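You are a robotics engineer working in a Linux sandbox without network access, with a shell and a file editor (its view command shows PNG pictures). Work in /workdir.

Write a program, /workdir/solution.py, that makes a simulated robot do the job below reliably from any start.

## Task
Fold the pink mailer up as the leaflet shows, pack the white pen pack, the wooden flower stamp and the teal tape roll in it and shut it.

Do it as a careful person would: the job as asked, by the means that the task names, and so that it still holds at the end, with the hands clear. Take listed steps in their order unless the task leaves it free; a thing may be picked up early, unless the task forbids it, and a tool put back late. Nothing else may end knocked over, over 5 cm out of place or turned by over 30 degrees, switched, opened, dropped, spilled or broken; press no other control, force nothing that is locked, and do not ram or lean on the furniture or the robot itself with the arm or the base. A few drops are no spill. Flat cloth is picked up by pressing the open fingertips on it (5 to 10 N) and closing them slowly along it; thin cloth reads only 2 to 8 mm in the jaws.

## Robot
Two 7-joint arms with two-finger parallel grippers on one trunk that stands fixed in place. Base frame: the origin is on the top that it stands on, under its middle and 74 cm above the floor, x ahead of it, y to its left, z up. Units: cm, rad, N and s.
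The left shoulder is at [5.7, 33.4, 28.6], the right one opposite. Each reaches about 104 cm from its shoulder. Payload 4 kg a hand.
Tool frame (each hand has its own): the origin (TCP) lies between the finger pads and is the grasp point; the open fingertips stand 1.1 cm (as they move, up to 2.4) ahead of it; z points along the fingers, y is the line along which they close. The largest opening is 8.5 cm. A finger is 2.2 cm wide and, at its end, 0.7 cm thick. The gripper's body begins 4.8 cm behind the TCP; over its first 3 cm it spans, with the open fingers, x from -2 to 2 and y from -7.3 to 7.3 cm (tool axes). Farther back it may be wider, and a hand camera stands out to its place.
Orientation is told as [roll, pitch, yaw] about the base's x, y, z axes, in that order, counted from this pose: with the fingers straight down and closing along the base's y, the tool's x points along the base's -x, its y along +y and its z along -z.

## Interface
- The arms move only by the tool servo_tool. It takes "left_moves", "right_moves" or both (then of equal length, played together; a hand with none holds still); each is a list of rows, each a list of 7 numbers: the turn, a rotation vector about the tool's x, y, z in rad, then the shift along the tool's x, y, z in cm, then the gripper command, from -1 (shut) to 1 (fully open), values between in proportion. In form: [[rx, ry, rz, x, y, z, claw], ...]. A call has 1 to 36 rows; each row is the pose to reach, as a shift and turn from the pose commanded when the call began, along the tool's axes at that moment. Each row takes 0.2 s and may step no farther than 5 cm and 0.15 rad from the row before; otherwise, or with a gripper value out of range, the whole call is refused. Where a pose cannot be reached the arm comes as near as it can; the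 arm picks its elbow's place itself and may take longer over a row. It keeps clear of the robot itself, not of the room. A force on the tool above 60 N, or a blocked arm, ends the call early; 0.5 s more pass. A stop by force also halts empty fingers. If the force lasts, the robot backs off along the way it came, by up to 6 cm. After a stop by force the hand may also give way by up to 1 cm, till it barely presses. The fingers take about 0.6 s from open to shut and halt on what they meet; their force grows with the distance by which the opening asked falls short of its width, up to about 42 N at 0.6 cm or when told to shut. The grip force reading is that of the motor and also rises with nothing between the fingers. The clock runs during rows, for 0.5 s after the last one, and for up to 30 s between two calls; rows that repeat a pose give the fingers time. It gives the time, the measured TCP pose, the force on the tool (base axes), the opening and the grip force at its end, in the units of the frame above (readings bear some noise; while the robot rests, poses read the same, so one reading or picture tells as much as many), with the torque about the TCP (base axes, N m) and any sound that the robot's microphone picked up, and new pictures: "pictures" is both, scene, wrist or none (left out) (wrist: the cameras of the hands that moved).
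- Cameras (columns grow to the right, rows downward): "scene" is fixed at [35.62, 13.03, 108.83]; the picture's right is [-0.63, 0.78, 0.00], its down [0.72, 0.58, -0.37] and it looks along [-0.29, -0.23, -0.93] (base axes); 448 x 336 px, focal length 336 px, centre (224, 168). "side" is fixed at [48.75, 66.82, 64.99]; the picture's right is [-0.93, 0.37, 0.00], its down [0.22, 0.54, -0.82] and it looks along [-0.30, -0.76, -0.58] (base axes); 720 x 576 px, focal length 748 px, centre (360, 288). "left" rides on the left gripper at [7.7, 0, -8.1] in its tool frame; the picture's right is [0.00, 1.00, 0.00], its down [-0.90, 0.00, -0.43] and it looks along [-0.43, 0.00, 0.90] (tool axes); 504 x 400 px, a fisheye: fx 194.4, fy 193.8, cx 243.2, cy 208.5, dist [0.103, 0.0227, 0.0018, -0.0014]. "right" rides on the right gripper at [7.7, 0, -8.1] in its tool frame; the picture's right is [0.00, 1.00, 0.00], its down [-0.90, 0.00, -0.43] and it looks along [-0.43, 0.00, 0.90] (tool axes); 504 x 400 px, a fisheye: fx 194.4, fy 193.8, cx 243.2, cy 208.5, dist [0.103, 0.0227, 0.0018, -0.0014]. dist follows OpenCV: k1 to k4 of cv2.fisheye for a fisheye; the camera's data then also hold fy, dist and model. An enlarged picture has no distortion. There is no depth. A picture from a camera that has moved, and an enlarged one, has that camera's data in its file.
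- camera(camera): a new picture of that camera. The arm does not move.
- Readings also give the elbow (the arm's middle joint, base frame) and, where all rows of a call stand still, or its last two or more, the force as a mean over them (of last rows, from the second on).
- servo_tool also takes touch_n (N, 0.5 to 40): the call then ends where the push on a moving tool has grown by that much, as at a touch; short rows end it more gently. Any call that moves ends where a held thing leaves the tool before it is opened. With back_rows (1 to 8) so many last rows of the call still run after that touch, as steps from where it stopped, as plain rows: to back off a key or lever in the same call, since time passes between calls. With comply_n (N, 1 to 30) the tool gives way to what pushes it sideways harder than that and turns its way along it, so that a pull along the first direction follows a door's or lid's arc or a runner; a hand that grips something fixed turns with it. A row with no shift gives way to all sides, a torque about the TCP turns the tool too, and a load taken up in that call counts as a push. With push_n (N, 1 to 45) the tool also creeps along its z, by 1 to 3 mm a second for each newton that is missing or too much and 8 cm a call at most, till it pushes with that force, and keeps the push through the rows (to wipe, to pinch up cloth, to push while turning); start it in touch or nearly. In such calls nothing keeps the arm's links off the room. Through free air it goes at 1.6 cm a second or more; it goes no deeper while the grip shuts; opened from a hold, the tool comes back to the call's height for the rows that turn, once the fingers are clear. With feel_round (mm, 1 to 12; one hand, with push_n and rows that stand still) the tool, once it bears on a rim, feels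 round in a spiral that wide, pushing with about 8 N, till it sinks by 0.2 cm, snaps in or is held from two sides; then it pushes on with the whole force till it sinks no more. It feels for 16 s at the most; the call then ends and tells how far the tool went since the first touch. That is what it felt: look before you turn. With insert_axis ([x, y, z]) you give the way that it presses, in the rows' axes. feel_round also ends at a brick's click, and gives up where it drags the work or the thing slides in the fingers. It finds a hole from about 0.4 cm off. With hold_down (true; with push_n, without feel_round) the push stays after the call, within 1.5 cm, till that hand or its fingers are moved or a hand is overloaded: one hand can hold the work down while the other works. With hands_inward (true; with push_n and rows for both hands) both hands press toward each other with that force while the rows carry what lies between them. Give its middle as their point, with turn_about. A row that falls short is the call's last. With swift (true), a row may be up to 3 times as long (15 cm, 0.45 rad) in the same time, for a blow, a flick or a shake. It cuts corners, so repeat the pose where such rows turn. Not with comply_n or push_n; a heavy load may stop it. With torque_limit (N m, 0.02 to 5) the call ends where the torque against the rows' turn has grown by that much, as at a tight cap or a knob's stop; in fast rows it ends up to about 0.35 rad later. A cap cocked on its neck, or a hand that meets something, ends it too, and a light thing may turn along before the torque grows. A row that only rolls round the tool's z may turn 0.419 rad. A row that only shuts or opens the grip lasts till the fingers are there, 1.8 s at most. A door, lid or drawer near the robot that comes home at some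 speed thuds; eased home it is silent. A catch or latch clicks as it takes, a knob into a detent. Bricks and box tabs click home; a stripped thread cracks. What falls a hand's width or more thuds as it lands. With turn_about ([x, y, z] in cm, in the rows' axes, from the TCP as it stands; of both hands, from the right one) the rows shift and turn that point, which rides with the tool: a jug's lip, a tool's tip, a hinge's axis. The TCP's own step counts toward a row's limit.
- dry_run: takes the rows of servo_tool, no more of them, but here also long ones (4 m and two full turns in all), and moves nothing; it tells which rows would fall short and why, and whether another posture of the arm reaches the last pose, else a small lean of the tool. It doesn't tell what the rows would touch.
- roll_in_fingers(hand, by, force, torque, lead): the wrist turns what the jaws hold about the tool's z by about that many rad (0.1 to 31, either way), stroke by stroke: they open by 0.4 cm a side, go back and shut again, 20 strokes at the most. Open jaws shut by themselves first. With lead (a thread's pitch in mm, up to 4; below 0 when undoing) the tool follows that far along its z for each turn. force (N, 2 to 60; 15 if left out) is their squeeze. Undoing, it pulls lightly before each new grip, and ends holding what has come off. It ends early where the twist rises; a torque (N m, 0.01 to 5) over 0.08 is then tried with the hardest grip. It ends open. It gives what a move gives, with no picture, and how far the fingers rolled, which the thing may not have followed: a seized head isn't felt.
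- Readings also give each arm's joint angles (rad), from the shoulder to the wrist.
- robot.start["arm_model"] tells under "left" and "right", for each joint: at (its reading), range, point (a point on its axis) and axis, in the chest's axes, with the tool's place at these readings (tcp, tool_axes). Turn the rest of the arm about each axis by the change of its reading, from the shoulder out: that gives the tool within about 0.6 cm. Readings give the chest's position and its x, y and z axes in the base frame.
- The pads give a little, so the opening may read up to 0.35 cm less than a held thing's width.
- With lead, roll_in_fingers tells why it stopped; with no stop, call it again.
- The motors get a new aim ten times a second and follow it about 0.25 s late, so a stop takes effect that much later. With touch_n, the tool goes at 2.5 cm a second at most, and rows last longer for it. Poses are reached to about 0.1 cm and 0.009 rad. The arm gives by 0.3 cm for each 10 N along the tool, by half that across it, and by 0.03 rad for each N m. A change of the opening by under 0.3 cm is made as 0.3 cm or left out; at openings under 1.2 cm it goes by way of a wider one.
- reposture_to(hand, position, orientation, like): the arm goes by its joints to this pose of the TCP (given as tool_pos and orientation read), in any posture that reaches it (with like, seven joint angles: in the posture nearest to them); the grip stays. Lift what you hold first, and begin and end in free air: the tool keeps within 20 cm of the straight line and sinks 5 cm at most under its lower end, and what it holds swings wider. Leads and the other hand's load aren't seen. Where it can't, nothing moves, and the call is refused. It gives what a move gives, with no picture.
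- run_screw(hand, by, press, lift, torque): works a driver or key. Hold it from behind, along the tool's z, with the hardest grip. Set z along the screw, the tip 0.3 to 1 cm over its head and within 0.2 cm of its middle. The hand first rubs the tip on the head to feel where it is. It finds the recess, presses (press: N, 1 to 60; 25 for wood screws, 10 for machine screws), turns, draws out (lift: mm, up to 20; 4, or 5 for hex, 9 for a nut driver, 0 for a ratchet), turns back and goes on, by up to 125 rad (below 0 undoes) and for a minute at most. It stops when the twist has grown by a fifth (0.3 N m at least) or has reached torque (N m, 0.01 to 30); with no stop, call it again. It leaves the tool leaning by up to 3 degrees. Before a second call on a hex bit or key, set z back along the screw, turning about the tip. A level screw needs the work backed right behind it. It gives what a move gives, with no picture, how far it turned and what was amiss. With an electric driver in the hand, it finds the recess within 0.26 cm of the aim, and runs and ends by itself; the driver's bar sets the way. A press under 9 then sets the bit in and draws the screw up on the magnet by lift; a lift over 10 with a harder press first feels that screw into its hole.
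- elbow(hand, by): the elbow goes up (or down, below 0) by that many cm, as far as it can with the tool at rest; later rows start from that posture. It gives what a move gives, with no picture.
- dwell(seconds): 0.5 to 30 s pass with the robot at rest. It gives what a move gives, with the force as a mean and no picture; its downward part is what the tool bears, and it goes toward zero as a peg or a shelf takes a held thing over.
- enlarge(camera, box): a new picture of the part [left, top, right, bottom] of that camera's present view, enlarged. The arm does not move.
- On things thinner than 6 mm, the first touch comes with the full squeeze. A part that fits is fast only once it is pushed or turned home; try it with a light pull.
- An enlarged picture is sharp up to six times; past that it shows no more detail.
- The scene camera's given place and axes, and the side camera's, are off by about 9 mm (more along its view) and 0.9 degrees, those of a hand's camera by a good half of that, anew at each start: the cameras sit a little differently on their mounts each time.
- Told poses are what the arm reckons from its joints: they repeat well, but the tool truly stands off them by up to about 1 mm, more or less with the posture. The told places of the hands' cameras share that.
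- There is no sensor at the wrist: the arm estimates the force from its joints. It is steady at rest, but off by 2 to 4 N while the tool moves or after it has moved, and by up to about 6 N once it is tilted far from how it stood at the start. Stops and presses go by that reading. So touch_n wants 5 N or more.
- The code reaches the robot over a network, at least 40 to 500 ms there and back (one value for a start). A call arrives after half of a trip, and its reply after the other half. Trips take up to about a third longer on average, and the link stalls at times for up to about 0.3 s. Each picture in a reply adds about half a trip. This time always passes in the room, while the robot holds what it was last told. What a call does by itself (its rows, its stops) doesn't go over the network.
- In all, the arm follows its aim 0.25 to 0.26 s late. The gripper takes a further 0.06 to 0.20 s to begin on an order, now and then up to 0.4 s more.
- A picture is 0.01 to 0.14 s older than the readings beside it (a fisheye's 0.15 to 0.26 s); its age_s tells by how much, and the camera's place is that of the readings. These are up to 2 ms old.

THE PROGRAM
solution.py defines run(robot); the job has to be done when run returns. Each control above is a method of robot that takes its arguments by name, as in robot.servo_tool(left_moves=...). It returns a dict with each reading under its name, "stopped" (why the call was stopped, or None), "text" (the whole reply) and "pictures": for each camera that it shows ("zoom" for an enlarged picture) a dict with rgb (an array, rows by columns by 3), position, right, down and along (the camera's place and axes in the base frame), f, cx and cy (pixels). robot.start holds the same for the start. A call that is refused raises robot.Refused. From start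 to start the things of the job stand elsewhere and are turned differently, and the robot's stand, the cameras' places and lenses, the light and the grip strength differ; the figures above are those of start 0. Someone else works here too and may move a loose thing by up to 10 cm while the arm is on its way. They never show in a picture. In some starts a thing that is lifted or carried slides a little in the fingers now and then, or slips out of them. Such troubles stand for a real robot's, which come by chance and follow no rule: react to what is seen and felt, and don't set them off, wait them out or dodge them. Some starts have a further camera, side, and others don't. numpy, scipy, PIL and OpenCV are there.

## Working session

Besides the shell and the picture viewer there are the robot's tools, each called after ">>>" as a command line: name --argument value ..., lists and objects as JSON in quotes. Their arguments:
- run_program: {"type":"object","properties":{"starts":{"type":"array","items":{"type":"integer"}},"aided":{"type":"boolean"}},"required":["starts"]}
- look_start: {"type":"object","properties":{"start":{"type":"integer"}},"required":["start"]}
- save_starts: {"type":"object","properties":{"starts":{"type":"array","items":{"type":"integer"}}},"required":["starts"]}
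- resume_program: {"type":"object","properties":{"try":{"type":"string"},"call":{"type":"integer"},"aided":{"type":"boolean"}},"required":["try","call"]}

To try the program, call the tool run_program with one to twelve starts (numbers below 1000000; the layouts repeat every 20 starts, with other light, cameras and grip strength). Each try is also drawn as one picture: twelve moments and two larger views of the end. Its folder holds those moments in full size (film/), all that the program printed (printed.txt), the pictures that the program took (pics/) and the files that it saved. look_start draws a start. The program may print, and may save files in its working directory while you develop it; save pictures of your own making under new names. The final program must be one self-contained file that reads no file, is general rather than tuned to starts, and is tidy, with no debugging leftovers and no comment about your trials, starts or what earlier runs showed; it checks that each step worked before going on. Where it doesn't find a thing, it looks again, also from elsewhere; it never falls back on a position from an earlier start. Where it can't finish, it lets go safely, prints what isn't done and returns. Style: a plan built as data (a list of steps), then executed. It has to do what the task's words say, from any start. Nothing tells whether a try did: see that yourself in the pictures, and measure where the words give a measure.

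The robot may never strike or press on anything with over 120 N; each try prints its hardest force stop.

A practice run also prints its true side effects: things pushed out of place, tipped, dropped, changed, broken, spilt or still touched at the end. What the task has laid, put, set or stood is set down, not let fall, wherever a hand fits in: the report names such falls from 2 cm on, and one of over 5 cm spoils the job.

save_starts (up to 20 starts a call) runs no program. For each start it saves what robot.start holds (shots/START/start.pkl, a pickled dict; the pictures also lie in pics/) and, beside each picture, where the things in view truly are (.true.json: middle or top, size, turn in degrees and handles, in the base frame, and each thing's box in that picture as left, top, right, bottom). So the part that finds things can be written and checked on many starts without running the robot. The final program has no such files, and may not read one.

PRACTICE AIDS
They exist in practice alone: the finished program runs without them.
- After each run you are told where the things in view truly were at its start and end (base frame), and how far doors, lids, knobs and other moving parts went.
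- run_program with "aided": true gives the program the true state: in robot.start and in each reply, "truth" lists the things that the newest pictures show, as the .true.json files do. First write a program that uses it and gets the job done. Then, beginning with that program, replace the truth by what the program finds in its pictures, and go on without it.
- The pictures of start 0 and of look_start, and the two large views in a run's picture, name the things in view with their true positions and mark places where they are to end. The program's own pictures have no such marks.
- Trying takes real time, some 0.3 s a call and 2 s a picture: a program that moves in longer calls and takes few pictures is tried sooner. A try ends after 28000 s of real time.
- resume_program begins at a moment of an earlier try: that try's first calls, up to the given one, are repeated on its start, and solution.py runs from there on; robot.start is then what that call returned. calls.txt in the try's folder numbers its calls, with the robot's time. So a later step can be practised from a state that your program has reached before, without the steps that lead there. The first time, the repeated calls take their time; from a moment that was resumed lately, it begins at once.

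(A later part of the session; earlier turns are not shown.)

>>> run_program --starts '[301600,312621,323642,334663,345684,356705,367726,378747,389768,400789]'

```text
start 301600: the program ran to its end; ended at 731 s after 502 calls; force stops 0; side effects: none; picture: runs/085_start301600/film.png
truly, at the start (base frame, cm): pink mailer middle [10.1, -16.1, 0.2], turned 94.0 degrees; white pen pack middle [5.1, 19.5, 1.8], turned 92.0 degrees; pink mailer inside top [9.7, -16.2, 0.3], turned 94.0 degrees; wooden flower stamp middle [18.0, 17.9, 1.8], turned -178.0 degrees; teal tape roll middle [25.5, 21.7, 1.7], turned 92.0 degrees; pink mailer front wall middle [18.8, -15.5, 0.2], turned to -0.0 degrees (shut 90.0, open 0.0); pink mailer right front ear middle [17.9, -4.3, 0.2], turned to -0.0 degrees (shut 90.0, open 0.0); pink mailer left front ear middle [19.5, -26.8, 0.2], turned to -0.0 degrees (shut 90.0, open 0.0)
truly, at the end (base frame, cm): pink mailer middle [26.1, -7.9, 0.2], turned 104.0 degrees; white pen pack middle [27.8, -7.8, 1.2], turned 14.0 degrees; pink mailer inside top [25.7, -8.0, 0.3], turned 104.0 degrees; wooden flower stamp middle [22.5, -5.2, 1.2], turned -167.0 degrees; teal tape roll middle [24.2, -12.0, 1.1], turned 93.0 degrees; pink mailer right wall top middle [24.0, 0.9, 7.5], turned to 84.2 degrees (shut 90.0, open 0.0); pink mailer right front ear middle [26.8, 1.5, 3.7], turned to 89.5 degrees (shut 90.0, open 0.0); pink mailer right lid wing middle [24.0, 0.0, 4.6], turned to 90.6 degrees (shut 90.0, open 0.0); pink mailer right outer wall middle [23.9, 1.2, 3.8], turned to 89.7 degrees (shut 90.0, open 0.0); pink mailer right inner wall middle [24.1, 0.5, 4.0], turned to 95.2 degrees (shut 90.0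, open 0.0); pink mailer right back ear middle [21.2, 0.2, 3.6], turned to 89.5 degrees (shut 90.0, open 0.0); pink mailer left wall top middle [28.2, -16.7, 7.4], turned to 91.5 degrees (shut 90.0, open 0.0); pink mailer lid middle [26.0, -7.9, 7.3], turned to 90.6 degrees (shut 90.0, open 0.0); pink mailer tuck flap middle [30.8, -6.7, 3.9], turned to 89.1 degrees (shut 90.0, open 0.0); pink mailer front wall middle [31.1, -6.7, 3.8], turned to 89.3 degrees (shut 90.0, open 0.0); pink mailer left front ear middle [31.0, -16.0, 3.7], turned to 89.6 degrees (shut 90.0, open 0.0)
truly, parts that move: pink mailer front wall turns from 90 (shut) to 0 (open) degrees: -0 at the start, -7.1 to 91 on the way, 89.3 at the end; pink mailer right front ear turns from 90 (shut) to 0 (open) degrees: -0 at the start, -0 to 158.1 on the way, 89.5 at the end; pink mailer left front ear turns from 90 (shut) to 0 (open) degrees: -0 at the start, -0.1 to 155.3 on the way, 89.6 at the end; pink mailer left outer wall turns from 90 (shut) to 0 (open) degrees: -0 at the start, -0 to 90.3 on the way, 89.6 at the end; pink mailer left wall top turns from 90 (shut) to 0 (open) degrees: 0 at the start, 0 to 99.2 on the way, 91.5 at the end; pink mailer left inner wall turns from 90 (shut) to 0 (open) degrees: 0 at the start, 0 to 109.8 on the way, 87.9 at the end; pink mailer left back ear turns from 90 (shut) to 0 (open) degrees: 0 at the start, -29.9 to 163 on the way, 89.7 at the end; pink mailer back wall turns from 90 (shut) to 0 (open) degrees: -0 at the start, -0 to 147.8 on the way, 91 at the end
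Trying again: stopped in row 3 (left hand): the held thing left the tool; the commanded pose is now the measured one
The mailer is folded, packed and shut.

start 312621: the program ran to its end; ended at 793 s after 476 calls; force stops 0; side effects: none; picture: runs/085_start312621/film.png
truly, at the start (base frame, cm): pink mailer middle [24.4, -22.8, 0.2], turned 100.0 degrees; white pen pack middle [8.0, 16.2, 1.8], turned 82.0 degrees; pink mailer inside top [24.0, -22.9, 0.3], turned 100.0 degrees; wooden flower stamp middle [20.4, 12.4, 1.8], turned 172.0 degrees; teal tape roll middle [28.5, 14.7, 1.7], turned 82.0 degrees; pink mailer right front ear middle [31.0, -10.2, 0.2], turned to -0.0 degrees (shut 90.0, open 0.0); pink mailer right inner wall middle [20.8, -2.2, 0.2], turned to 0.0 degrees (shut 90.0, open 0.0); pink mailer left front ear middle [34.9, -32.4, 0.2], turned to -0.0 degrees (shut 90.0, open 0.0); pink mailer right wall top middle [21.5, -6.1, 0.2], turned to 0.0 degrees (shut 90.0, open 0.0); order board middle [15.9, 15.1, 0.5], turned 82.0 degrees; pink mailer right outer wall middle [22.2, -10.0, 0.2], turned to -0.0 degrees (shut 90.0, open 0.0); pink mailer left inner wall middle [28.0, -43.4, 0.2], turned to 0.0 degrees (shut 90.0, open 0.0); pink mailer left wall top middle [27.4, -39.5, 0.2], turned to 0.0 degrees (shut 90.0, open 0.0); pink mailer front wall middle [33.1, -21.3, 0.2], turned to -0.0 degrees (shut 90.0, open 0.0); pink mailer left outer wall middle [26.7, -35.6, 0.2], turned to -0.0 degrees (shut 90.0, open 0.0)
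truly, at the end (base frame, cm): pink mailer middle [26.1, -7.9, 0.2], turned 104.0 degrees; white pen pack middle [27.8, -7.5, 1.2], turned 14.0 degrees; pink mailer inside top [25.7, -8.0, 0.3], turned 104.0 degrees; wooden flower stamp middle [22.6, -5.4, 1.2], turned -166.0 degrees; teal tape roll middle [24.4, -12.0, 1.1], turned 82.0 degrees; pink mailer right wall top middle [23.9, 0.9, 7.5], turned to 86.1 degrees (shut 90.0, open 0.0); pink mailer right front ear middle [26.8, 1.5, 3.7], turned to 89.5 degrees (shut 90.0, open 0.0); pink mailer right lid wing middle [23.9, 0.0, 4.6], turned to 89.6 degrees (shut 90.0, open 0.0); pink mailer right outer wall middle [23.9, 1.2, 3.8], turned to 89.6 degrees (shut 90.0, open 0.0); pink mailer right inner wall middle [24.0, 0.5, 3.9], turned to 93.3 degrees (shut 90.0, open 0.0); pink mailer right back ear middle [21.2, 0.2, 3.6], turned to 89.5 degrees (shut 90.0, open 0.0); pink mailer left wall top middle [28.2, -16.7, 7.4], turned to 92.2 degrees (shut 90.0, open 0.0); pink mailer lid middle [26.1, -7.9, 7.3], turned to 90.6 degrees (shut 90.0, open 0.0); pink mailer front wall middle [31.1, -6.7, 3.8], turned to 89.3 degrees (shut 90.0, open 0.0); pink mailer tuck flap middle [30.9, -6.7, 3.9], turned to 89.0 degrees (shut 90.0, open 0.0); pink mailer left front ear middle [31.1, -16.0, 3.7], turned to 89.8 degrees (shut 90.0, open 0.0)
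truly, parts that move: pink mailer right front ear turns from 90 (shut) to 0 (open) degrees: -0 at the start, -0 to 159.6 on the way, 89.5 at the end; pink mailer right inner wall turns from 90 (shut) to 0 (open) degrees: 0 at the start, 0 to 109.4 on the way, 93.3 at the end; pink mailer left front ear turns from 90 (shut) to 0 (open) degrees: -0 at the start, -0.1 to 156 on the way, 89.8 at the end; pink mailer right wall top turns from 90 (shut) to 0 (open) degrees: 0 at the start, 0 to 91.2 on the way, 86.1 at the end; pink mailer right outer wall turns from 90 (shut) to 0 (open) degrees: -0 at the start, -0 to 90.4 on the way, 89.6 at the end; pink mailer left inner wall turns from 90 (shut) to 0 (open) degrees: 0 at the start, 0 to 109.2 on the way, 87.2 at the end; pink mailer left wall top turns from 90 (shut) to 0 (open) degrees: 0 at the start, 0 to 98.9 on the way, 92.2 at the end; pink mailer front wall turns from 90 (shut) to 0 (open) degrees: -0 at the start, -6.6 to 90.5 on the way, 89.3 at the end
The mailer is folded, packed and shut.

start 323642: the program ran to its end; ended at 622 s after 473 calls; force stops 0; side effects: none; picture: runs/085_start323642/film.png
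truly, at the start (base frame, cm): pink mailer middle [22.9, -7.5, 0.2], turned 24.0 degrees; white pen pack middle [39.6, 27.8, 1.8], turned 35.0 degrees; pink mailer inside top [22.7, -7.1, 0.3], turned 24.0 degrees; wooden flower stamp middle [45.2, 16.2, 1.8], turned 125.0 degrees; teal tape roll middle [52.5, 11.8, 1.7], turned 35.0 degrees; pink mailer right front ear middle [36.7, -10.8, 0.2], turned to -0.0 degrees (shut 90.0, open 0.0); pink mailer right inner wall middle [41.9, 1.0, 0.2], turned to 0.0 degrees (shut 90.0, open 0.0); pink mailer right wall top middle [38.4, -0.6, 0.2], turned to 0.0 degrees (shut 90.0, open 0.0); pink mailer right outer wall middle [34.7, -2.2, 0.2], turned to -0.0 degrees (shut 90.0, open 0.0); order board middle [44.1, 21.2, 0.5], turned 35.0 degrees; pink mailer front wall middle [26.5, -15.5, 0.2], turned to -0.0 degrees (shut 90.0, open 0.0); pink mailer right back ear middle [29.6, 5.0, 0.2], turned to 0.0 degrees (shut 90.0, open 0.0); yellow t-shirt middle [26.4, 45.7, 2.2], its own corners (two of the hem, then the upper outer ends) [[31.6, 43.8, 0.3], [25.7, 45.6, 0.2], [28.5, 52.4, 0.1], [21.4, 34.5, 0.1]], the middle of its top edge [20.7, 46.5, 0.2], 22% lying open; pink mailer back wall middle [19.3, 0.5, 0.2], turned to -0.0 degrees (shut 90.0, open 0.0); pink mailer right lid wing middle [25.7, 12.8, 0.2], turned to 0.0 degrees (shut 90.0, open 0.0); pink mailer left front ear middle [16.1, -20.0, 0.2], turned to -0.0 degrees (shut 90.0, open 0.0)
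truly, at the end (base frame, cm): pink mailer middle [25.9, -7.8, 0.2], turned 104.0 degrees; white pen pack middle [27.7, -7.5, 1.2], turned 14.0 degrees; pink mailer inside top [25.6, -7.9, 0.3], turned 104.0 degrees; wooden flower stamp middle [22.3, -5.3, 1.2], turned -167.0 degrees; teal tape roll middle [24.2, -11.9, 1.1], turned 26.0 degrees; pink mailer right wall top middle [23.8, 1.0, 7.5], turned to 86.6 degrees (shut 90.0, open 0.0); pink mailer right front ear middle [26.6, 1.7, 3.7], turned to 89.5 degrees (shut 90.0, open 0.0); pink mailer right lid wing middle [23.8, 0.1, 4.6], turned to 90.6 degrees (shut 90.0, open 0.0); pink mailer right outer wall middle [23.7, 1.3, 3.8], turned to 89.6 degrees (shut 90.0, open 0.0); pink mailer right inner wall middle [23.9, 0.6, 3.9], turned to 92.8 degrees (shut 90.0, open 0.0); pink mailer right back ear middle [21.1, 0.3, 3.6], turned to 89.5 degrees (shut 90.0, open 0.0); pink mailer lid middle [25.9, -7.8, 7.3], turned to 91.1 degrees (shut 90.0, open 0.0); pink mailer left wall top middle [28.1, -16.5, 7.4], turned to 91.2 degrees (shut 90.0, open 0.0); pink mailer front wall middle [31.0, -6.5, 3.8], turned to 89.3 degrees (shut 90.0, open 0.0); pink mailer tuck flap middle [30.7, -6.6, 3.8], turned to 88.6 degrees (shut 90.0, open 0.0); order board middle [44.1, 21.2, 0.5], turned 35.0 degrees
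truly, parts that move: pink mailer right front ear turns from 90 (shut) to 0 (open) degrees: -0 at the start, -0 to 156 on the way, 89.5 at the end; pink mailer right inner wall turns from 90 (shut) to 0 (open) degrees: 0 at the start, 0 to 109.8 on the way, 92.8 at the end; pink mailer right wall top turns from 90 (shut) to 0 (open) degrees: 0 at the start, 0 to 93.2 on the way, 86.6 at the end; pink mailer right outer wall turns from 90 (shut) to 0 (open) degrees: -0 at the start, -0.1 to 90.4 on the way, 89.6 at the end; pink mailer front wall turns from 90 (shut) to 0 (open) degrees: -0 at the start, -6.4 to 90.5 on the way, 89.3 at the end; pink mailer right back ear turns from 90 (shut) to 0 (open) degrees: 0 at the start, -32.9 to 160 on the way, 89.5 at the end; pink mailer back wall turns from 90 (shut) to 0 (open) degrees: -0 at the start, -0 to 148.4 on the way, 91 at the end; pink mailer right lid wing turns from 90 (shut) to 0 (open) degrees: 0 at the start, 0 to 157.6 on the way, 90.6 at the end
The mailer is folded, packed and shut.

start 334663: the program ran to its end; ended at 631 s after 495 calls; force stops 0; side effects: none; picture: runs/085_start334663/film.png
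truly, at the start (base frame, cm): pink mailer middle [14.6, -15.4, 0.2], turned 54.0 degrees; white pen pack middle [1.2, 18.6, 1.8], turned 92.0 degrees; pink mailer inside top [14.2, -15.1, 0.3], turned 54.0 degrees; wooden flower stamp middle [14.1, 17.2, 1.8], turned -178.0 degrees; teal tape roll middle [21.6, 21.0, 1.7], turned 92.0 degrees; pink mailer right front ear middle [28.2, -11.3, 0.2], turned to -0.0 degrees (shut 90.0, open 0.0); pink mailer right inner wall middle [26.8, 1.6, 0.2], turned to 0.0 degrees (shut 90.0, open 0.0); pink mailer right wall top middle [24.5, -1.6, 0.2], turned to 0.0 degrees (shut 90.0, open 0.0); pink mailer right outer wall middle [22.2, -4.8, 0.2], turned to -0.0 degrees (shut 90.0, open 0.0); pink mailer front wall middle [21.7, -20.5, 0.2], turned to -0.0 degrees (shut 90.0, open 0.0); pink mailer right back ear middle [14.1, -1.2, 0.2], turned to 0.0 degrees (shut 90.0, open 0.0)
truly, at the end (base frame, cm): pink mailer middle [26.1, -7.9, 0.2], turned 103.0 degrees; white pen pack middle [27.7, -7.6, 1.2], turned 13.0 degrees; pink mailer inside top [25.7, -7.9, 0.3], turned 103.0 degrees; wooden flower stamp middle [22.9, -5.0, 1.2], turned -167.0 degrees; teal tape roll middle [24.3, -12.0, 1.1], turned 125.0 degrees; pink mailer right wall top middle [24.0, 0.9, 7.5], turned to 84.5 degrees (shut 90.0, open 0.0); pink mailer right front ear middle [26.8, 1.6, 3.7], turned to 89.5 degrees (shut 90.0, open 0.0); pink mailer right lid wing middle [24.0, 0.1, 4.6], turned to 90.1 degrees (shut 90.0, open 0.0); pink mailer right outer wall middle [23.9, 1.2, 3.8], turned to 89.6 degrees (shut 90.0, open 0.0); pink mailer right inner wall middle [24.1, 0.6, 4.0], turned to 94.9 degrees (shut 90.0, open 0.0); pink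 mailer right back ear middle [21.3, 0.3, 3.6], turned to 89.5 degrees (shut 90.0, open 0.0); pink mailer lid middle [26.1, -7.9, 7.3], turned to 90.8 degrees (shut 90.0, open 0.0); pink mailer left wall top middle [28.2, -16.6, 7.5], turned to 90.9 degrees (shut 90.0, open 0.0); pink mailer front wall middle [31.2, -6.6, 3.8], turned to 89.3 degrees (shut 90.0, open 0.0); pink mailer tuck flap middle [30.9, -6.7, 3.8], turned to 88.9 degrees (shut 90.0, open 0.0); pink mailer left front ear middle [31.0, -15.9, 3.7], turned to 89.6 degrees (shut 90.0, open 0.0)
truly, parts that move: pink mailer right front ear turns from 90 (shut) to 0 (open) degrees: -0 at the start, -0 to 157.5 on the way, 89.5 at the end; pink mailer right inner wall turns from 90 (shut) to 0 (open) degrees: 0 at the start, 0 to 110.2 on the way, 94.9 at the end; pink mailer right wall top turns from 90 (shut) to 0 (open) degrees: 0 at the start, 0 to 89 on the way, 84.5 at the end; pink mailer right outer wall turns from 90 (shut) to 0 (open) degrees: -0 at the start, -0.1 to 90.4 on the way, 89.6 at the end; pink mailer front wall turns from 90 (shut) to 0 (open) degrees: -0 at the start, -7.5 to 90.5 on the way, 89.3 at the end; pink mailer right back ear turns from 90 (shut) to 0 (open) degrees: 0 at the start, -30 to 157.3 on the way, 89.5 at the end; pink mailer left front ear turns from 90 (shut) to 0 (open) degrees: -0 at the start, -0.1 to 155.4 on the way, 89.6 at the end; pink mailer left outer wall turns from 90 (shut) to 0 (open) degrees: -0 at the start, -0 to 90.3 on the way, 89.6 at the end
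Trying again: the finger is not under the wall
The mailer is folded, packed and shut.

start 345684: the program ran to its end; ended at 562 s after 474 calls; force stops 0; side effects: none; picture: runs/085_start345684/film.png
truly, at the start (base frame, cm): pink mailer middle [21.9, -23.5, 0.2], turned 102.0 degrees; white pen pack middle [7.0, 16.0, 1.8], turned 93.0 degrees; pink mailer inside top [21.5, -23.6, 0.3], turned 102.0 degrees; wooden flower stamp middle [19.8, 14.6, 1.8], turned -177.0 degrees; teal tape roll middle [27.4, 18.5, 1.7], turned 93.0 degrees; pink mailer left front ear middle [32.6, -32.8, 0.2], turned to -0.0 degrees (shut 90.0, open 0.0); pink mailer front wall middle [30.5, -21.7, 0.2], turned to -0.0 degrees (shut 90.0, open 0.0); pink mailer left outer wall middle [24.5, -36.3, 0.2], turned to -0.0 degrees (shut 90.0, open 0.0); pink mailer left wall top middle [25.3, -40.2, 0.2], turned to 0.0 degrees (shut 90.0, open 0.0); pink mailer left inner wall middle [26.1, -44.0, 0.2], turned to 0.0 degrees (shut 90.0, open 0.0); pink mailer right front ear middle [28.0, -10.7, 0.2], turned to -0.0 degrees (shut 90.0, open 0.0); order board middle [14.9, 16.4, 0.5], turned 93.0 degrees; pink mailer left back ear middle [15.7, -36.3, 0.2], turned to 0.0 degrees (shut 90.0, open 0.0); pink mailer right inner wall middle [17.6, -3.1, 0.2], turned to 0.0 degrees (shut 90.0, open 0.0)
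truly, at the end (base frame, cm): pink mailer middle [26.1, -7.9, 0.2], turned 104.0 degrees; white pen pack middle [27.8, -7.5, 1.2], turned -166.0 degrees; wooden flower stamp middle [22.6, -5.4, 1.2], turned -166.0 degrees; teal tape roll middle [24.4, -11.9, 1.1], turned 91.0 degrees; pink mailer right wall top middle [23.9, 0.9, 7.5], turned to 85.4 degrees (shut 90.0, open 0.0); pink mailer right front ear middle [26.7, 1.6, 3.7], turned to 89.5 degrees (shut 90.0, open 0.0); pink mailer right lid wing middle [23.9, 0.0, 4.6], turned to 90.2 degrees (shut 90.0, open 0.0); pink mailer right outer wall middle [23.8, 1.2, 3.8], turned to 89.6 degrees (shut 90.0, open 0.0); pink mailer right inner wall middle [24.0, 0.5, 3.9], turned to 94.1 degrees (shut 90.0, open 0.0); pink mailer right back ear middle [21.1, 0.2, 3.6], turned to 89.5 degrees (shut 90.0, open 0.0); pink mailer lid middle [26.0, -7.9, 7.3], turned to 90.8 degrees (shut 90.0, open 0.0); pink mailer left wall top middle [28.3, -16.6, 7.4], turned to 91.9 degrees (shut 90.0, open 0.0); pink mailer front wall middle [31.1, -6.6, 3.8], turned to 89.4 degrees (shut 90.0, open 0.0); pink mailer tuck flap middle [30.8, -6.7, 3.8], turned to 88.8 degrees (shut 90.0, open 0.0); pink mailer left front ear middle [31.1, -15.9, 3.7], turned to 89.5 degrees (shut 90.0, open 0.0); pink mailer left outer wall middle [28.4, -16.9, 3.8], turned to 89.6 degrees (shut 90.0, open 0.0)
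truly, parts that move: pink mailer left front ear turns from 90 (shut) to 0 (open) degrees: -0 at the start, -0.1 to 154.8 on the way, 89.5 at the end; pink mailer front wall turns from 90 (shut) to 0 (open) degrees: -0 at the start, -6.4 to 90.5 on the way, 89.4 at the end; pink mailer left outer wall turns from 90 (shut) to 0 (open) degrees: -0 at the start, -0 to 90.3 on the way, 89.6 at the end; pink mailer left wall top turns from 90 (shut) to 0 (open) degrees: 0 at the start, 0 to 98.3 on the way, 91.9 at the end; pink mailer left inner wall turns from 90 (shut) to 0 (open) degrees: 0 at the start, 0 to 109.3 on the way, 87.5 at the end; pink mailer right front ear turns from 90 (shut) to 0 (open) degrees: -0 at the start, -0 to 157.6 on the way, 89.5 at the end; pink mailer left back ear turns from 90 (shut) to 0 (open) degrees: 0 at the start, -30.7 to 162.5 on the way, 89.5 at the end; pink mailer right inner wall turns from 90 (shut) to 0 (open) degrees: 0 at the start, 0 to 110.2 on the way, 94.1 at the end
The mailer is folded, packed and shut.

start 356705: the program ran to its end; ended at 608 s after 469 calls; force stops 0; side effects: none; picture: runs/085_start356705/film.png
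truly, at the start (base frame, cm): pink mailer middle [20.2, -19.2, 0.2], turned 70.0 degrees; white pen pack middle [8.3, 13.9, 1.8], turned 98.0 degrees; pink mailer inside top [19.9, -19.1, 0.3], turned 70.0 degrees; wooden flower stamp middle [21.3, 13.6, 1.8], turned -172.0 degrees; teal tape roll middle [28.4, 18.1, 1.7], turned 98.0 degrees; pink mailer front wall middle [28.5, -22.2, 0.2], turned to -0.0 degrees (shut 90.0, open 0.0); pink mailer right front ear middle [32.2, -11.6, 0.2], turned to -0.0 degrees (shut 90.0, open 0.0); pink mailer right inner wall middle [27.4, 0.4, 0.2], turned to 0.0 degrees (shut 90.0, open 0.0); pink mailer left front ear middle [24.5, -32.8, 0.2], turned to -0.0 degrees (shut 90.0, open 0.0); pink mailer right wall top middle [26.1, -3.3, 0.2], turned to 0.0 degrees (shut 90.0, open 0.0); order board middle [16.2, 15.0, 0.5], turned 98.0 degrees; pink mailer right outer wall middle [24.7, -7.0, 0.2], turned to -0.0 degrees (shut 90.0, open 0.0)
truly, at the end (base frame, cm): pink mailer middle [26.1, -8.0, 0.2], turned 104.0 degrees; white pen pack middle [27.9, -7.8, 1.2], turned -166.0 degrees; pink mailer inside top [25.7, -8.1, 0.3], turned 104.0 degrees; wooden flower stamp middle [22.7, -5.4, 1.2], turned -166.0 degrees; teal tape roll middle [24.4, -12.1, 1.1], turned 96.0 degrees; pink mailer right wall top middle [23.9, 0.7, 7.5], turned to 87.7 degrees (shut 90.0, open 0.0); pink mailer right front ear middle [26.7, 1.4, 3.7], turned to 89.5 degrees (shut 90.0, open 0.0); pink mailer right lid wing middle [23.9, -0.1, 4.6], turned to 89.4 degrees (shut 90.0, open 0.0); pink mailer right outer wall middle [23.8, 1.0, 3.8], turned to 89.6 degrees (shut 90.0, open 0.0); pink mailer right inner wall middle [24.0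, 0.3, 3.9], turned to 91.7 degrees (shut 90.0, open 0.0); pink mailer right back ear middle [21.2, 0.0, 3.6], turned to 89.5 degrees (shut 90.0, open 0.0); pink mailer left wall top middle [28.2, -16.8, 7.4], turned to 92.7 degrees (shut 90.0, open 0.0); pink mailer lid middle [26.0, -8.1, 7.3], turned to 90.7 degrees (shut 90.0, open 0.0); pink mailer front wall middle [31.1, -6.8, 3.8], turned to 89.4 degrees (shut 90.0, open 0.0); pink mailer tuck flap middle [30.8, -6.9, 3.9], turned to 89.0 degrees (shut 90.0, open 0.0); pink mailer left front ear middle [31.0, -16.1, 3.7], turned to 89.9 degrees (shut 90.0, open 0.0)
truly, parts that move: pink mailer front wall turns from 90 (shut) to 0 (open) degrees: -0 at the start, -6.3 to 90.6 on the way, 89.4 at the end; pink mailer right front ear turns from 90 (shut) to 0 (open) degrees: -0 at the start, -0 to 159.3 on the way, 89.5 at the end; pink mailer right inner wall turns from 90 (shut) to 0 (open) degrees: 0 at the start, 0 to 109.9 on the way, 91.7 at the end; pink mailer left front ear turns from 90 (shut) to 0 (open) degrees: -0 at the start, -0.1 to 158.9 on the way, 89.9 at the end; pink mailer right wall top turns from 90 (shut) to 0 (open) degrees: 0 at the start, 0 to 95.8 on the way, 87.7 at the end; pink mailer right outer wall turns from 90 (shut) to 0 (open) degrees: -0 at the start, -0 to 90.4 on the way, 89.6 at the end; pink mailer left outer wall turns from 90 (shut) to 0 (open) degrees: -0 at the start, -0 to 90.4 on the way, 89.7 at the end; pink mailer left wall top turns from 90 (shut) to 0 (open) degrees: 0 at the start, 0 to 99.1 on the way, 92.7 at the end
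The mailer is folded, packed and shut.

start 367726: the program ran to its end; ended at 693 s after 485 calls; force stops 0; side effects: none; picture: runs/085_start367726/film.png
truly, at the start (base frame, cm): pink mailer middle [24.2, -20.0, 0.2], turned 83.0 degrees; white pen pack middle [8.7, 17.9, 1.8], turned 87.0 degrees; pink mailer inside top [23.8, -20.0, 0.3], turned 83.0 degrees; wooden flower stamp middle [21.3, 15.1, 1.8], turned 177.0 degrees; teal tape roll middle [29.2, 18.1, 1.7], turned 87.0 degrees; pink mailer front wall middle [32.9, -21.1, 0.2], turned to -0.0 degrees (shut 90.0, open 0.0); pink mailer right front ear middle [34.1, -9.9, 0.2], turned to -0.0 degrees (shut 90.0, open 0.0); pink mailer left front ear middle [31.4, -32.3, 0.2], turned to -0.0 degrees (shut 90.0, open 0.0); pink mailer right outer wall middle [25.8, -7.1, 0.2], turned to -0.0 degrees (shut 90.0, open 0.0); pink mailer right wall top middle [26.3, -3.2, 0.2], turned to 0.0 degrees (shut 90.0, open 0.0); pink mailer right inner wall middle [26.7, 0.7, 0.2], turned to 0.0 degrees (shut 90.0, open 0.0); pink mailer left outer wall middle [22.6, -32.9, 0.2], turned to -0.0 degrees (shut 90.0, open 0.0); pink mailer back wall middle [15.4, -18.9, 0.2], turned to -0.0 degrees (shut 90.0, open 0.0); pink mailer right back ear middle [17.0, -7.8, 0.2], turned to 0.0 degrees (shut 90.0, open 0.0); pink mailer left wall top middle [22.1, -36.9, 0.2], turned to 0.0 degrees (shut 90.0, open 0.0); order board middle [16.7, 17.4, 0.5], turned 87.0 degrees
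truly, at the end (base frame, cm): pink mailer middle [26.0, -7.8, 0.2], turned 104.0 degrees; white pen pack middle [27.8, -7.4, 1.2], turned 14.0 degrees; pink mailer inside top [25.6, -7.8, 0.3], turned 104.0 degrees; wooden flower stamp middle [22.8, -5.3, 1.2], turned -166.0 degrees; teal tape roll middle [24.4, -11.9, 1.1], turned 82.0 degrees; pink mailer right wall top middle [23.8, 1.0, 7.5], turned to 85.2 degrees (shut 90.0, open 0.0); pink mailer right front ear middle [26.7, 1.7, 3.7], turned to 89.5 degrees (shut 90.0, open 0.0); pink mailer right lid wing middle [23.8, 0.2, 4.6], turned to 89.7 degrees (shut 90.0, open 0.0); pink mailer right outer wall middle [23.8, 1.3, 3.8], turned to 89.6 degrees (shut 90.0, open 0.0); pink mailer right inner wall middle [23.9, 0.6, 4.0], turned to 94.2 degrees (shut 90.0, open 0.0); pink mailer right back ear middle [21.1, 0.3, 3.6], turned to 89.5 degrees (shut 90.0, open 0.0); pink mailer lid middle [26.0, -7.8, 7.3], turned to 90.9 degrees (shut 90.0, open 0.0); pink mailer left wall top middle [28.2, -16.5, 7.4], turned to 92.1 degrees (shut 90.0, open 0.0); pink mailer front wall middle [31.0, -6.5, 3.8], turned to 89.4 degrees (shut 90.0, open 0.0); pink mailer tuck flap middle [30.7, -6.6, 3.8], turned to 88.7 degrees (shut 90.0, open 0.0); pink mailer left front ear middle [31.0, -15.8, 3.7], turned to 89.7 degrees (shut 90.0, open 0.0)
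truly, parts that move: pink mailer front wall turns from 90 (shut) to 0 (open) degrees: -0 at the start, -5.7 to 90.7 on the way, 89.4 at the end; pink mailer right front ear turns from 90 (shut) to 0 (open) degrees: -0 at the start, -0 to 159.6 on the way, 89.5 at the end; pink mailer left front ear turns from 90 (shut) to 0 (open) degrees: -0 at the start, -0.1 to 158 on the way, 89.7 at the end; pink mailer right outer wall turns from 90 (shut) to 0 (open) degrees: -0 at the start, -0 to 90.4 on the way, 89.6 at the end; pink mailer right wall top turns from 90 (shut) to 0 (open) degrees: 0 at the start, 0 to 93.3 on the way, 85.2 at the end; pink mailer right inner wall turns from 90 (shut) to 0 (open) degrees: 0 at the start, 0 to 110.5 on the way, 94.2 at the end; pink mailer left outer wall turns from 90 (shut) to 0 (open) degrees: -0 at the start, -0 to 90.4 on the way, 89.6 at the end; pink mailer back wall turns from 90 (shut) to 0 (open) degrees: -0 at the start, -0 to 149.1 on the way, 90.9 at the end
The mailer is folded, packed and shut.

start 378747: the program ran to its end; ended at 725 s after 466 calls; force stops 0; side effects: none; picture: runs/085_start378747/film.png
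truly, at the start (base frame, cm): pink mailer middle [22.4, -19.7, 0.2], turned 72.0 degrees; white pen pack middle [9.0, 14.7, 1.8], turned 95.0 degrees; pink mailer inside top [22.0, -19.5, 0.3], turned 72.0 degrees; wooden flower stamp middle [21.9, 14.0, 1.8], turned -175.0 degrees; teal tape roll middle [29.3, 18.2, 1.7], turned 95.0 degrees; pink mailer front wall middle [30.7, -22.3, 0.2], turned to -0.0 degrees (shut 90.0, open 0.0); pink mailer left front ear middle [27.2, -33.0, 0.2], turned to -0.0 degrees (shut 90.0, open 0.0); pink mailer right front ear middle [34.0, -11.5, 0.2], turned to -0.0 degrees (shut 90.0, open 0.0); pink mailer right inner wall middle [28.6, 0.2, 0.2], turned to 0.0 degrees (shut 90.0, open 0.0); pink mailer left outer wall middle [18.4, -32.1, 0.2], turned to -0.0 degrees (shut 90.0, open 0.0); pink mailer left wall top middle [17.2, -35.9, 0.2], turned to 0.0 degrees (shut 90.0, open 0.0); pink mailer right outer wall middle [26.3, -7.3, 0.2], turned to -0.0 degrees (shut 90.0, open 0.0); order board middle [17.0, 15.5, 0.5], turned 95.0 degrees; pink mailer right wall top middle [27.5, -3.5, 0.2], turned to 0.0 degrees (shut 90.0, open 0.0); pink mailer left inner wall middle [16.1, -39.6, 0.2], turned to 0.0 degrees (shut 90.0, open 0.0); pink mailer back wall middle [13.9, -17.0, 0.2], turned to -0.0 degrees (shut 90.0, open 0.0)
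truly, at the end (base frame, cm): pink mailer middle [26.1, -7.9, 0.2], turned 104.0 degrees; white pen pack middle [27.9, -7.6, 1.2], turned -166.0 degrees; pink mailer inside top [25.7, -8.0, 0.3], turned 104.0 degrees; wooden flower stamp middle [22.6, -5.3, 1.2], turned -166.0 degrees; teal tape roll middle [24.4, -11.9, 1.1], turned 93.0 degrees; pink mailer right wall top middle [23.9, 0.9, 7.5], turned to 86.1 degrees (shut 90.0, open 0.0); pink mailer right front ear middle [26.8, 1.6, 3.7], turned to 89.5 degrees (shut 90.0, open 0.0); pink mailer right lid wing middle [23.9, 0.0, 4.6], turned to 90.1 degrees (shut 90.0, open 0.0); pink mailer right outer wall middle [23.9, 1.2, 3.8], turned to 89.6 degrees (shut 90.0, open 0.0); pink mailer right inner wall middle [24.0, 0.5, 3.9], turned to 93.3 degrees (shut 90.0, open 0.0); pink mailer right back ear middle [21.2, 0.2, 3.6], turned to 89.5 degrees (shut 90.0, open 0.0); pink mailer left wall top middle [28.3, -16.6, 7.4], turned to 92.8 degrees (shut 90.0, open 0.0); pink mailer lid middle [26.1, -7.9, 7.3], turned to 90.7 degrees (shut 90.0, open 0.0); pink mailer front wall middle [31.2, -6.6, 3.8], turned to 89.3 degrees (shut 90.0, open 0.0); pink mailer tuck flap middle [30.9, -6.7, 3.9], turned to 89.0 degrees (shut 90.0, open 0.0); pink mailer left front ear middle [31.1, -15.9, 3.7], turned to 89.8 degrees (shut 90.0, open 0.0)
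truly, parts that move: pink mailer front wall turns from 90 (shut) to 0 (open) degrees: -0 at the start, -7.2 to 90.5 on the way, 89.3 at the end; pink mailer left front ear turns from 90 (shut) to 0 (open) degrees: -0 at the start, -0.1 to 157.9 on the way, 89.8 at the end; pink mailer right front ear turns from 90 (shut) to 0 (open) degrees: -0 at the start, -0 to 158.2 on the way, 89.5 at the end; pink mailer right inner wall turns from 90 (shut) to 0 (open) degrees: 0 at the start, 0 to 108.2 on the way, 93.3 at the end; pink mailer left outer wall turns from 90 (shut) to 0 (open) degrees: -0 at the start, -0 to 90.4 on the way, 89.7 at the end; pink mailer left wall top turns from 90 (shut) to 0 (open) degrees: 0 at the start, 0 to 99.3 on the way, 92.8 at the end; pink mailer right outer wall turns from 90 (shut) to 0 (open) degrees: -0 at the start, -0 to 90.4 on the way, 89.6 at the end; pink mailer right wall top turns from 90 (shut) to 0 (open) degrees: 0 at the start, 0 to 93.5 on the way, 86.1 at the end
The mailer is folded, packed and shut.

start 389768: the program ran to its end; ended at 586 s after 470 calls; force stops 0; side effects: none; picture: runs/085_start389768/film.png
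truly, at the start (base frame, cm): pink mailer middle [13.0, -16.6, 0.2], turned 125.0 degrees; white pen pack middle [2.1, 18.0, 1.8], turned 95.0 degrees; pink mailer inside top [12.7, -16.8, 0.3], turned 125.0 degrees; wooden flower stamp middle [15.1, 17.2, 1.8], turned -175.0 degrees; teal tape roll middle [22.4, 21.4, 1.7], turned 95.0 degrees; pink mailer left front ear middle [26.6, -20.9, 0.2], turned to -0.0 degrees (shut 90.0, open 0.0); pink mailer front wall middle [20.2, -11.6, 0.2], turned to -0.0 degrees (shut 90.0, open 0.0); pink mailer left outer wall middle [20.5, -27.3, 0.2], turned to -0.0 degrees (shut 90.0, open 0.0); pink mailer left wall top middle [22.8, -30.5, 0.2], turned to 0.0 degrees (shut 90.0, open 0.0); pink mailer left inner wall middle [25.0, -33.7, 0.2], turned to 0.0 degrees (shut 90.0, open 0.0); pink mailer right front ear middle [13.6, -2.4, 0.2], turned to -0.0 degrees (shut 90.0, open 0.0)
truly, at the end (base frame, cm): pink mailer middle [26.1, -7.9, 0.2], turned 104.0 degrees; white pen pack middle [27.9, -7.4, 1.2], turned -166.0 degrees; pink mailer inside top [25.7, -8.0, 0.3], turned 104.0 degrees; wooden flower stamp middle [22.8, -5.3, 1.2], turned -165.0 degrees; teal tape roll middle [24.4, -12.1, 1.1], turned 111.0 degrees; pink mailer right wall top middle [24.0, 0.9, 7.5], turned to 85.4 degrees (shut 90.0, open 0.0); pink mailer right front ear middle [26.8, 1.6, 3.7], turned to 89.5 degrees (shut 90.0, open 0.0); pink mailer right lid wing middle [24.0, 0.0, 4.6], turned to 89.9 degrees (shut 90.0, open 0.0); pink mailer right outer wall middle [23.9, 1.2, 3.8], turned to 89.6 degrees (shut 90.0, open 0.0); pink mailer right inner wall middle [24.1, 0.5, 3.9], turned to 94.0 degrees (shut 90.0, open 0.0);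 pink mailer lid middle [26.1, -7.9, 7.3], turned to 90.4 degrees (shut 90.0, open 0.0); pink mailer left wall top middle [28.2, -16.6, 7.4], turned to 91.4 degrees (shut 90.0, open 0.0); pink mailer tuck flap middle [30.9, -6.7, 3.9], turned to 89.3 degrees (shut 90.0, open 0.0); pink mailer front wall middle [31.2, -6.7, 3.8], turned to 89.3 degrees (shut 90.0, open 0.0); pink mailer left front ear middle [31.1, -16.0, 3.7], turned to 89.5 degrees (shut 90.0, open 0.0); pink mailer left outer wall middle [28.3, -17.0, 3.8], turned to 89.6 degrees (shut 90.0, open 0.0)
truly, parts that move: pink mailer left front ear turns from 90 (shut) to 0 (open) degrees: -0 at the start, -0.1 to 155.2 on the way, 89.5 at the end; pink mailer front wall turns from 90 (shut) to 0 (open) degrees: -0 at the start, -6.6 to 90.6 on the way, 89.3 at the end; pink mailer left outer wall turns from 90 (shut) to 0 (open) degrees: -0 at the start, -0 to 90.3 on the way, 89.6 at the end; pink mailer left wall top turns from 90 (shut) to 0 (open) degrees: 0 at the start, 0 to 98.3 on the way, 91.4 at the end; pink mailer left inner wall turns from 90 (shut) to 0 (open) degrees: 0 at the start, 0 to 109.8 on the way, 88 at the end; pink mailer right front ear turns from 90 (shut) to 0 (open) degrees: -0 at the start, -0 to 159.1 on the way, 89.5 at the end; pink mailer left back ear turns from 90 (shut) to 0 (open) degrees: 0 at the start, -29 to 161.6 on the way, 89.5 at the end; pink mailer back wall turns from 90 (shut) to 0 (open) degrees: -0 at the start, -0.3 to 147.6 on the way, 91 at the end
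The mailer is folded, packed and shut.

start 400789: the program ran to its end; ended at 615 s after 478 calls; force stops 0; side effects: none; picture: runs/085_start400789/film.png
truly, at the start (base frame, cm): pink mailer middle [21.4, -21.3, 0.2], turned 118.0 degrees; white pen pack middle [7.5, 17.0, 1.8], turned 87.0 degrees; pink mailer inside top [21.1, -21.5, 0.3], turned 118.0 degrees; wooden flower stamp middle [20.2, 14.2, 1.8], turned 177.0 degrees; teal tape roll middle [28.1, 17.3, 1.7], turned 87.0 degrees; pink mailer left front ear middle [34.3, -27.2, 0.2], turned to -0.0 degrees (shut 90.0, open 0.0); pink mailer left inner wall middle [31.2, -39.7, 0.2], turned to 0.0 degrees (shut 90.0, open 0.0); pink mailer left wall top middle [29.3, -36.3, 0.2], turned to 0.0 degrees (shut 90.0, open 0.0); pink mailer left outer wall middle [27.5, -32.8, 0.2], turned to -0.0 degrees (shut 90.0, open 0.0); pink mailer front wall middle [29.2, -17.2, 0.2], turned to -0.0 degrees (shut 90.0, open 0.0); pink mailer right front ear middle [23.8, -7.3, 0.2], turned to -0.0 degrees (shut 90.0, open 0.0); pink mailer left back ear middle [19.0, -35.3, 0.2], turned to 0.0 degrees (shut 90.0, open 0.0); order board middle [15.5, 16.5, 0.5], turned 87.0 degrees
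truly, at the end (base frame, cm): pink mailer middle [26.2, -7.8, 0.2], turned 104.0 degrees; white pen pack middle [27.9, -7.5, 1.2], turned 14.0 degrees; wooden flower stamp middle [22.8, -5.4, 1.2], turned -166.0 degrees; teal tape roll middle [24.6, -12.0, 1.1], turned 81.0 degrees; pink mailer right wall top middle [24.0, 0.9, 7.5], turned to 84.1 degrees (shut 90.0, open 0.0); pink mailer right front ear middle [26.8, 1.6, 3.7], turned to 89.5 degrees (shut 90.0, open 0.0); pink mailer right lid wing middle [24.0, 0.1, 4.6], turned to 89.4 degrees (shut 90.0, open 0.0); pink mailer right outer wall middle [23.9, 1.2, 3.8], turned to 89.7 degrees (shut 90.0, open 0.0); pink mailer right inner wall middle [24.1, 0.6, 4.0], turned to 95.3 degrees (shut 90.0, open 0.0); pink mailer right back ear middle [21.2, 0.2, 3.6], turned to 89.5 degrees (shut 90.0, open 0.0); pink mailer left wall top middle [28.4, -16.6, 7.4], turned to 93.0 degrees (shut 90.0, open 0.0); pink mailer lid middle [26.1, -7.8, 7.3], turned to 90.7 degrees (shut 90.0, open 0.0); pink mailer front wall middle [31.2, -6.6, 3.8], turned to 89.3 degrees (shut 90.0, open 0.0); pink mailer tuck flap middle [30.9, -6.6, 3.9], turned to 88.9 degrees (shut 90.0, open 0.0); pink mailer left front ear middle [31.2, -15.8, 3.7], turned to 89.7 degrees (shut 90.0, open 0.0); pink mailer left outer wall middle [28.4, -16.9, 3.8], turned to 89.7 degrees (shut 90.0, open 0.0)
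truly, parts that move: pink mailer left front ear turns from 90 (shut) to 0 (open) degrees: -0 at the start, -0.1 to 156.2 on the way, 89.7 at the end; pink mailer left inner wall turns from 90 (shut) to 0 (open) degrees: 0 at the start, 0 to 109.3 on the way, 86.4 at the end; pink mailer left wall top turns from 90 (shut) to 0 (open) degrees: 0 at the start, 0 to 98.9 on the way, 93 at the end; pink mailer left outer wall turns from 90 (shut) to 0 (open) degrees: -0 at the start, -0 to 90.3 on the way, 89.7 at the end; pink mailer front wall turns from 90 (shut) to 0 (open) degrees: -0 at the start, -7.3 to 90.4 on the way, 89.3 at the end; pink mailer right front ear turns from 90 (shut) to 0 (open) degrees: -0 at the start, -0 to 157.9 on the way, 89.5 at the end; pink mailer left back ear turns from 90 (shut) to 0 (open) degrees: 0 at the start, -31.4 to 162.3 on the way, 90 at the end; pink mailer back wall turns from 90 (shut) to 0 (open) degrees: -0 at the start, -0 to 148.1 on the way, 91 at the end
The mailer is folded, packed and shut.
```

```bash
cd /workdir && cmp solution.py v/final3.py && echo same && cat runs/085_start301600/printed.txt | head -60; ls runs | tail -12
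```

```text
same
Trying again: stopped in row 3 (left hand): the held thing left the tool; the commanded pose is now the measured one
The mailer is folded, packed and shut.
084_start515
084_start8147
085_start301600
085_start312621
085_start323642
085_start334663
085_start345684
085_start356705
085_start367726
085_start378747
085_start389768
085_start400789
```

```bash
cd /workdir && grep -n -i "left the tool" -B6 -A6 runs/085_start301600/calls.txt | cut -c1-260; wc -l runs/085_start301600/calls.txt; head -5 runs/085_start301600/calls.txt | cut -c1-260; ls runs/085_start301600 runs/085_start301600/pics | head -100
```

```text
502 runs/085_start301600/calls.txt
1 3.5 s reposture_to
2 17.5 s reposture_to
3 17.9 s enlarge
4 18.3 s enlarge
5 18.7 s camera
runs/085_start301600:
calls.txt
film
film.png
pics
printed.txt
solution.py

runs/085_start301600/pics:
000_left.json
000_left.png
000_right.json
000_right.png
000_scene.json
000_scene.png
000_side.json
000_side.png
004_zoom.json
004_zoom.png
005_zoom.json
005_zoom.png
006_left.json
006_left.png
007_right.json
007_right.png
015_zoom.json
015_zoom.png
016_zoom.json
016_zoom.png
017_left.json
017_left.png
018_right.json
018_right.png
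020_zoom.json
020_zoom.png
022_zoom.json
022_zoom.png
023_left.json
023_left.png
024_right.json
024_right.png
027_zoom.json
027_zoom.png
029_zoom.json
029_zoom.png
030_left.json
030_left.png
031_right.json
031_right.png
039_zoom.json
039_zoom.png
040_zoom.json
040_zoom.png
041_left.json
041_left.png
042_right.json
042_right.png
059_zoom.json
059_zoom.png
060_zoom.json
060_zoom.png
061_left.json
061_left.png
063_right.json
063_right.png
066_zoom.json
066_zoom.png
067_zoom.json
067_zoom.png
068_left.json
068_left.png
069_right.json
069_right.png
080_zoom.json
080_zoom.png
081_zoom.json
081_zoom.png
082_left.json
082_left.png
083_right.json
083_right.png
091_zoom.json
091_zoom.png
092_zoom.json
092_zoom.png
093_left.json
093_left.png
094_right.json
094_right.png
097_zoom.json
097_zoom.png
098_zoom.json
098_zoom.png
099_left.json
099_left.png
100_right.json
100_right.png
115_zoom.json
115_zoom.png
116_zoom.json
```

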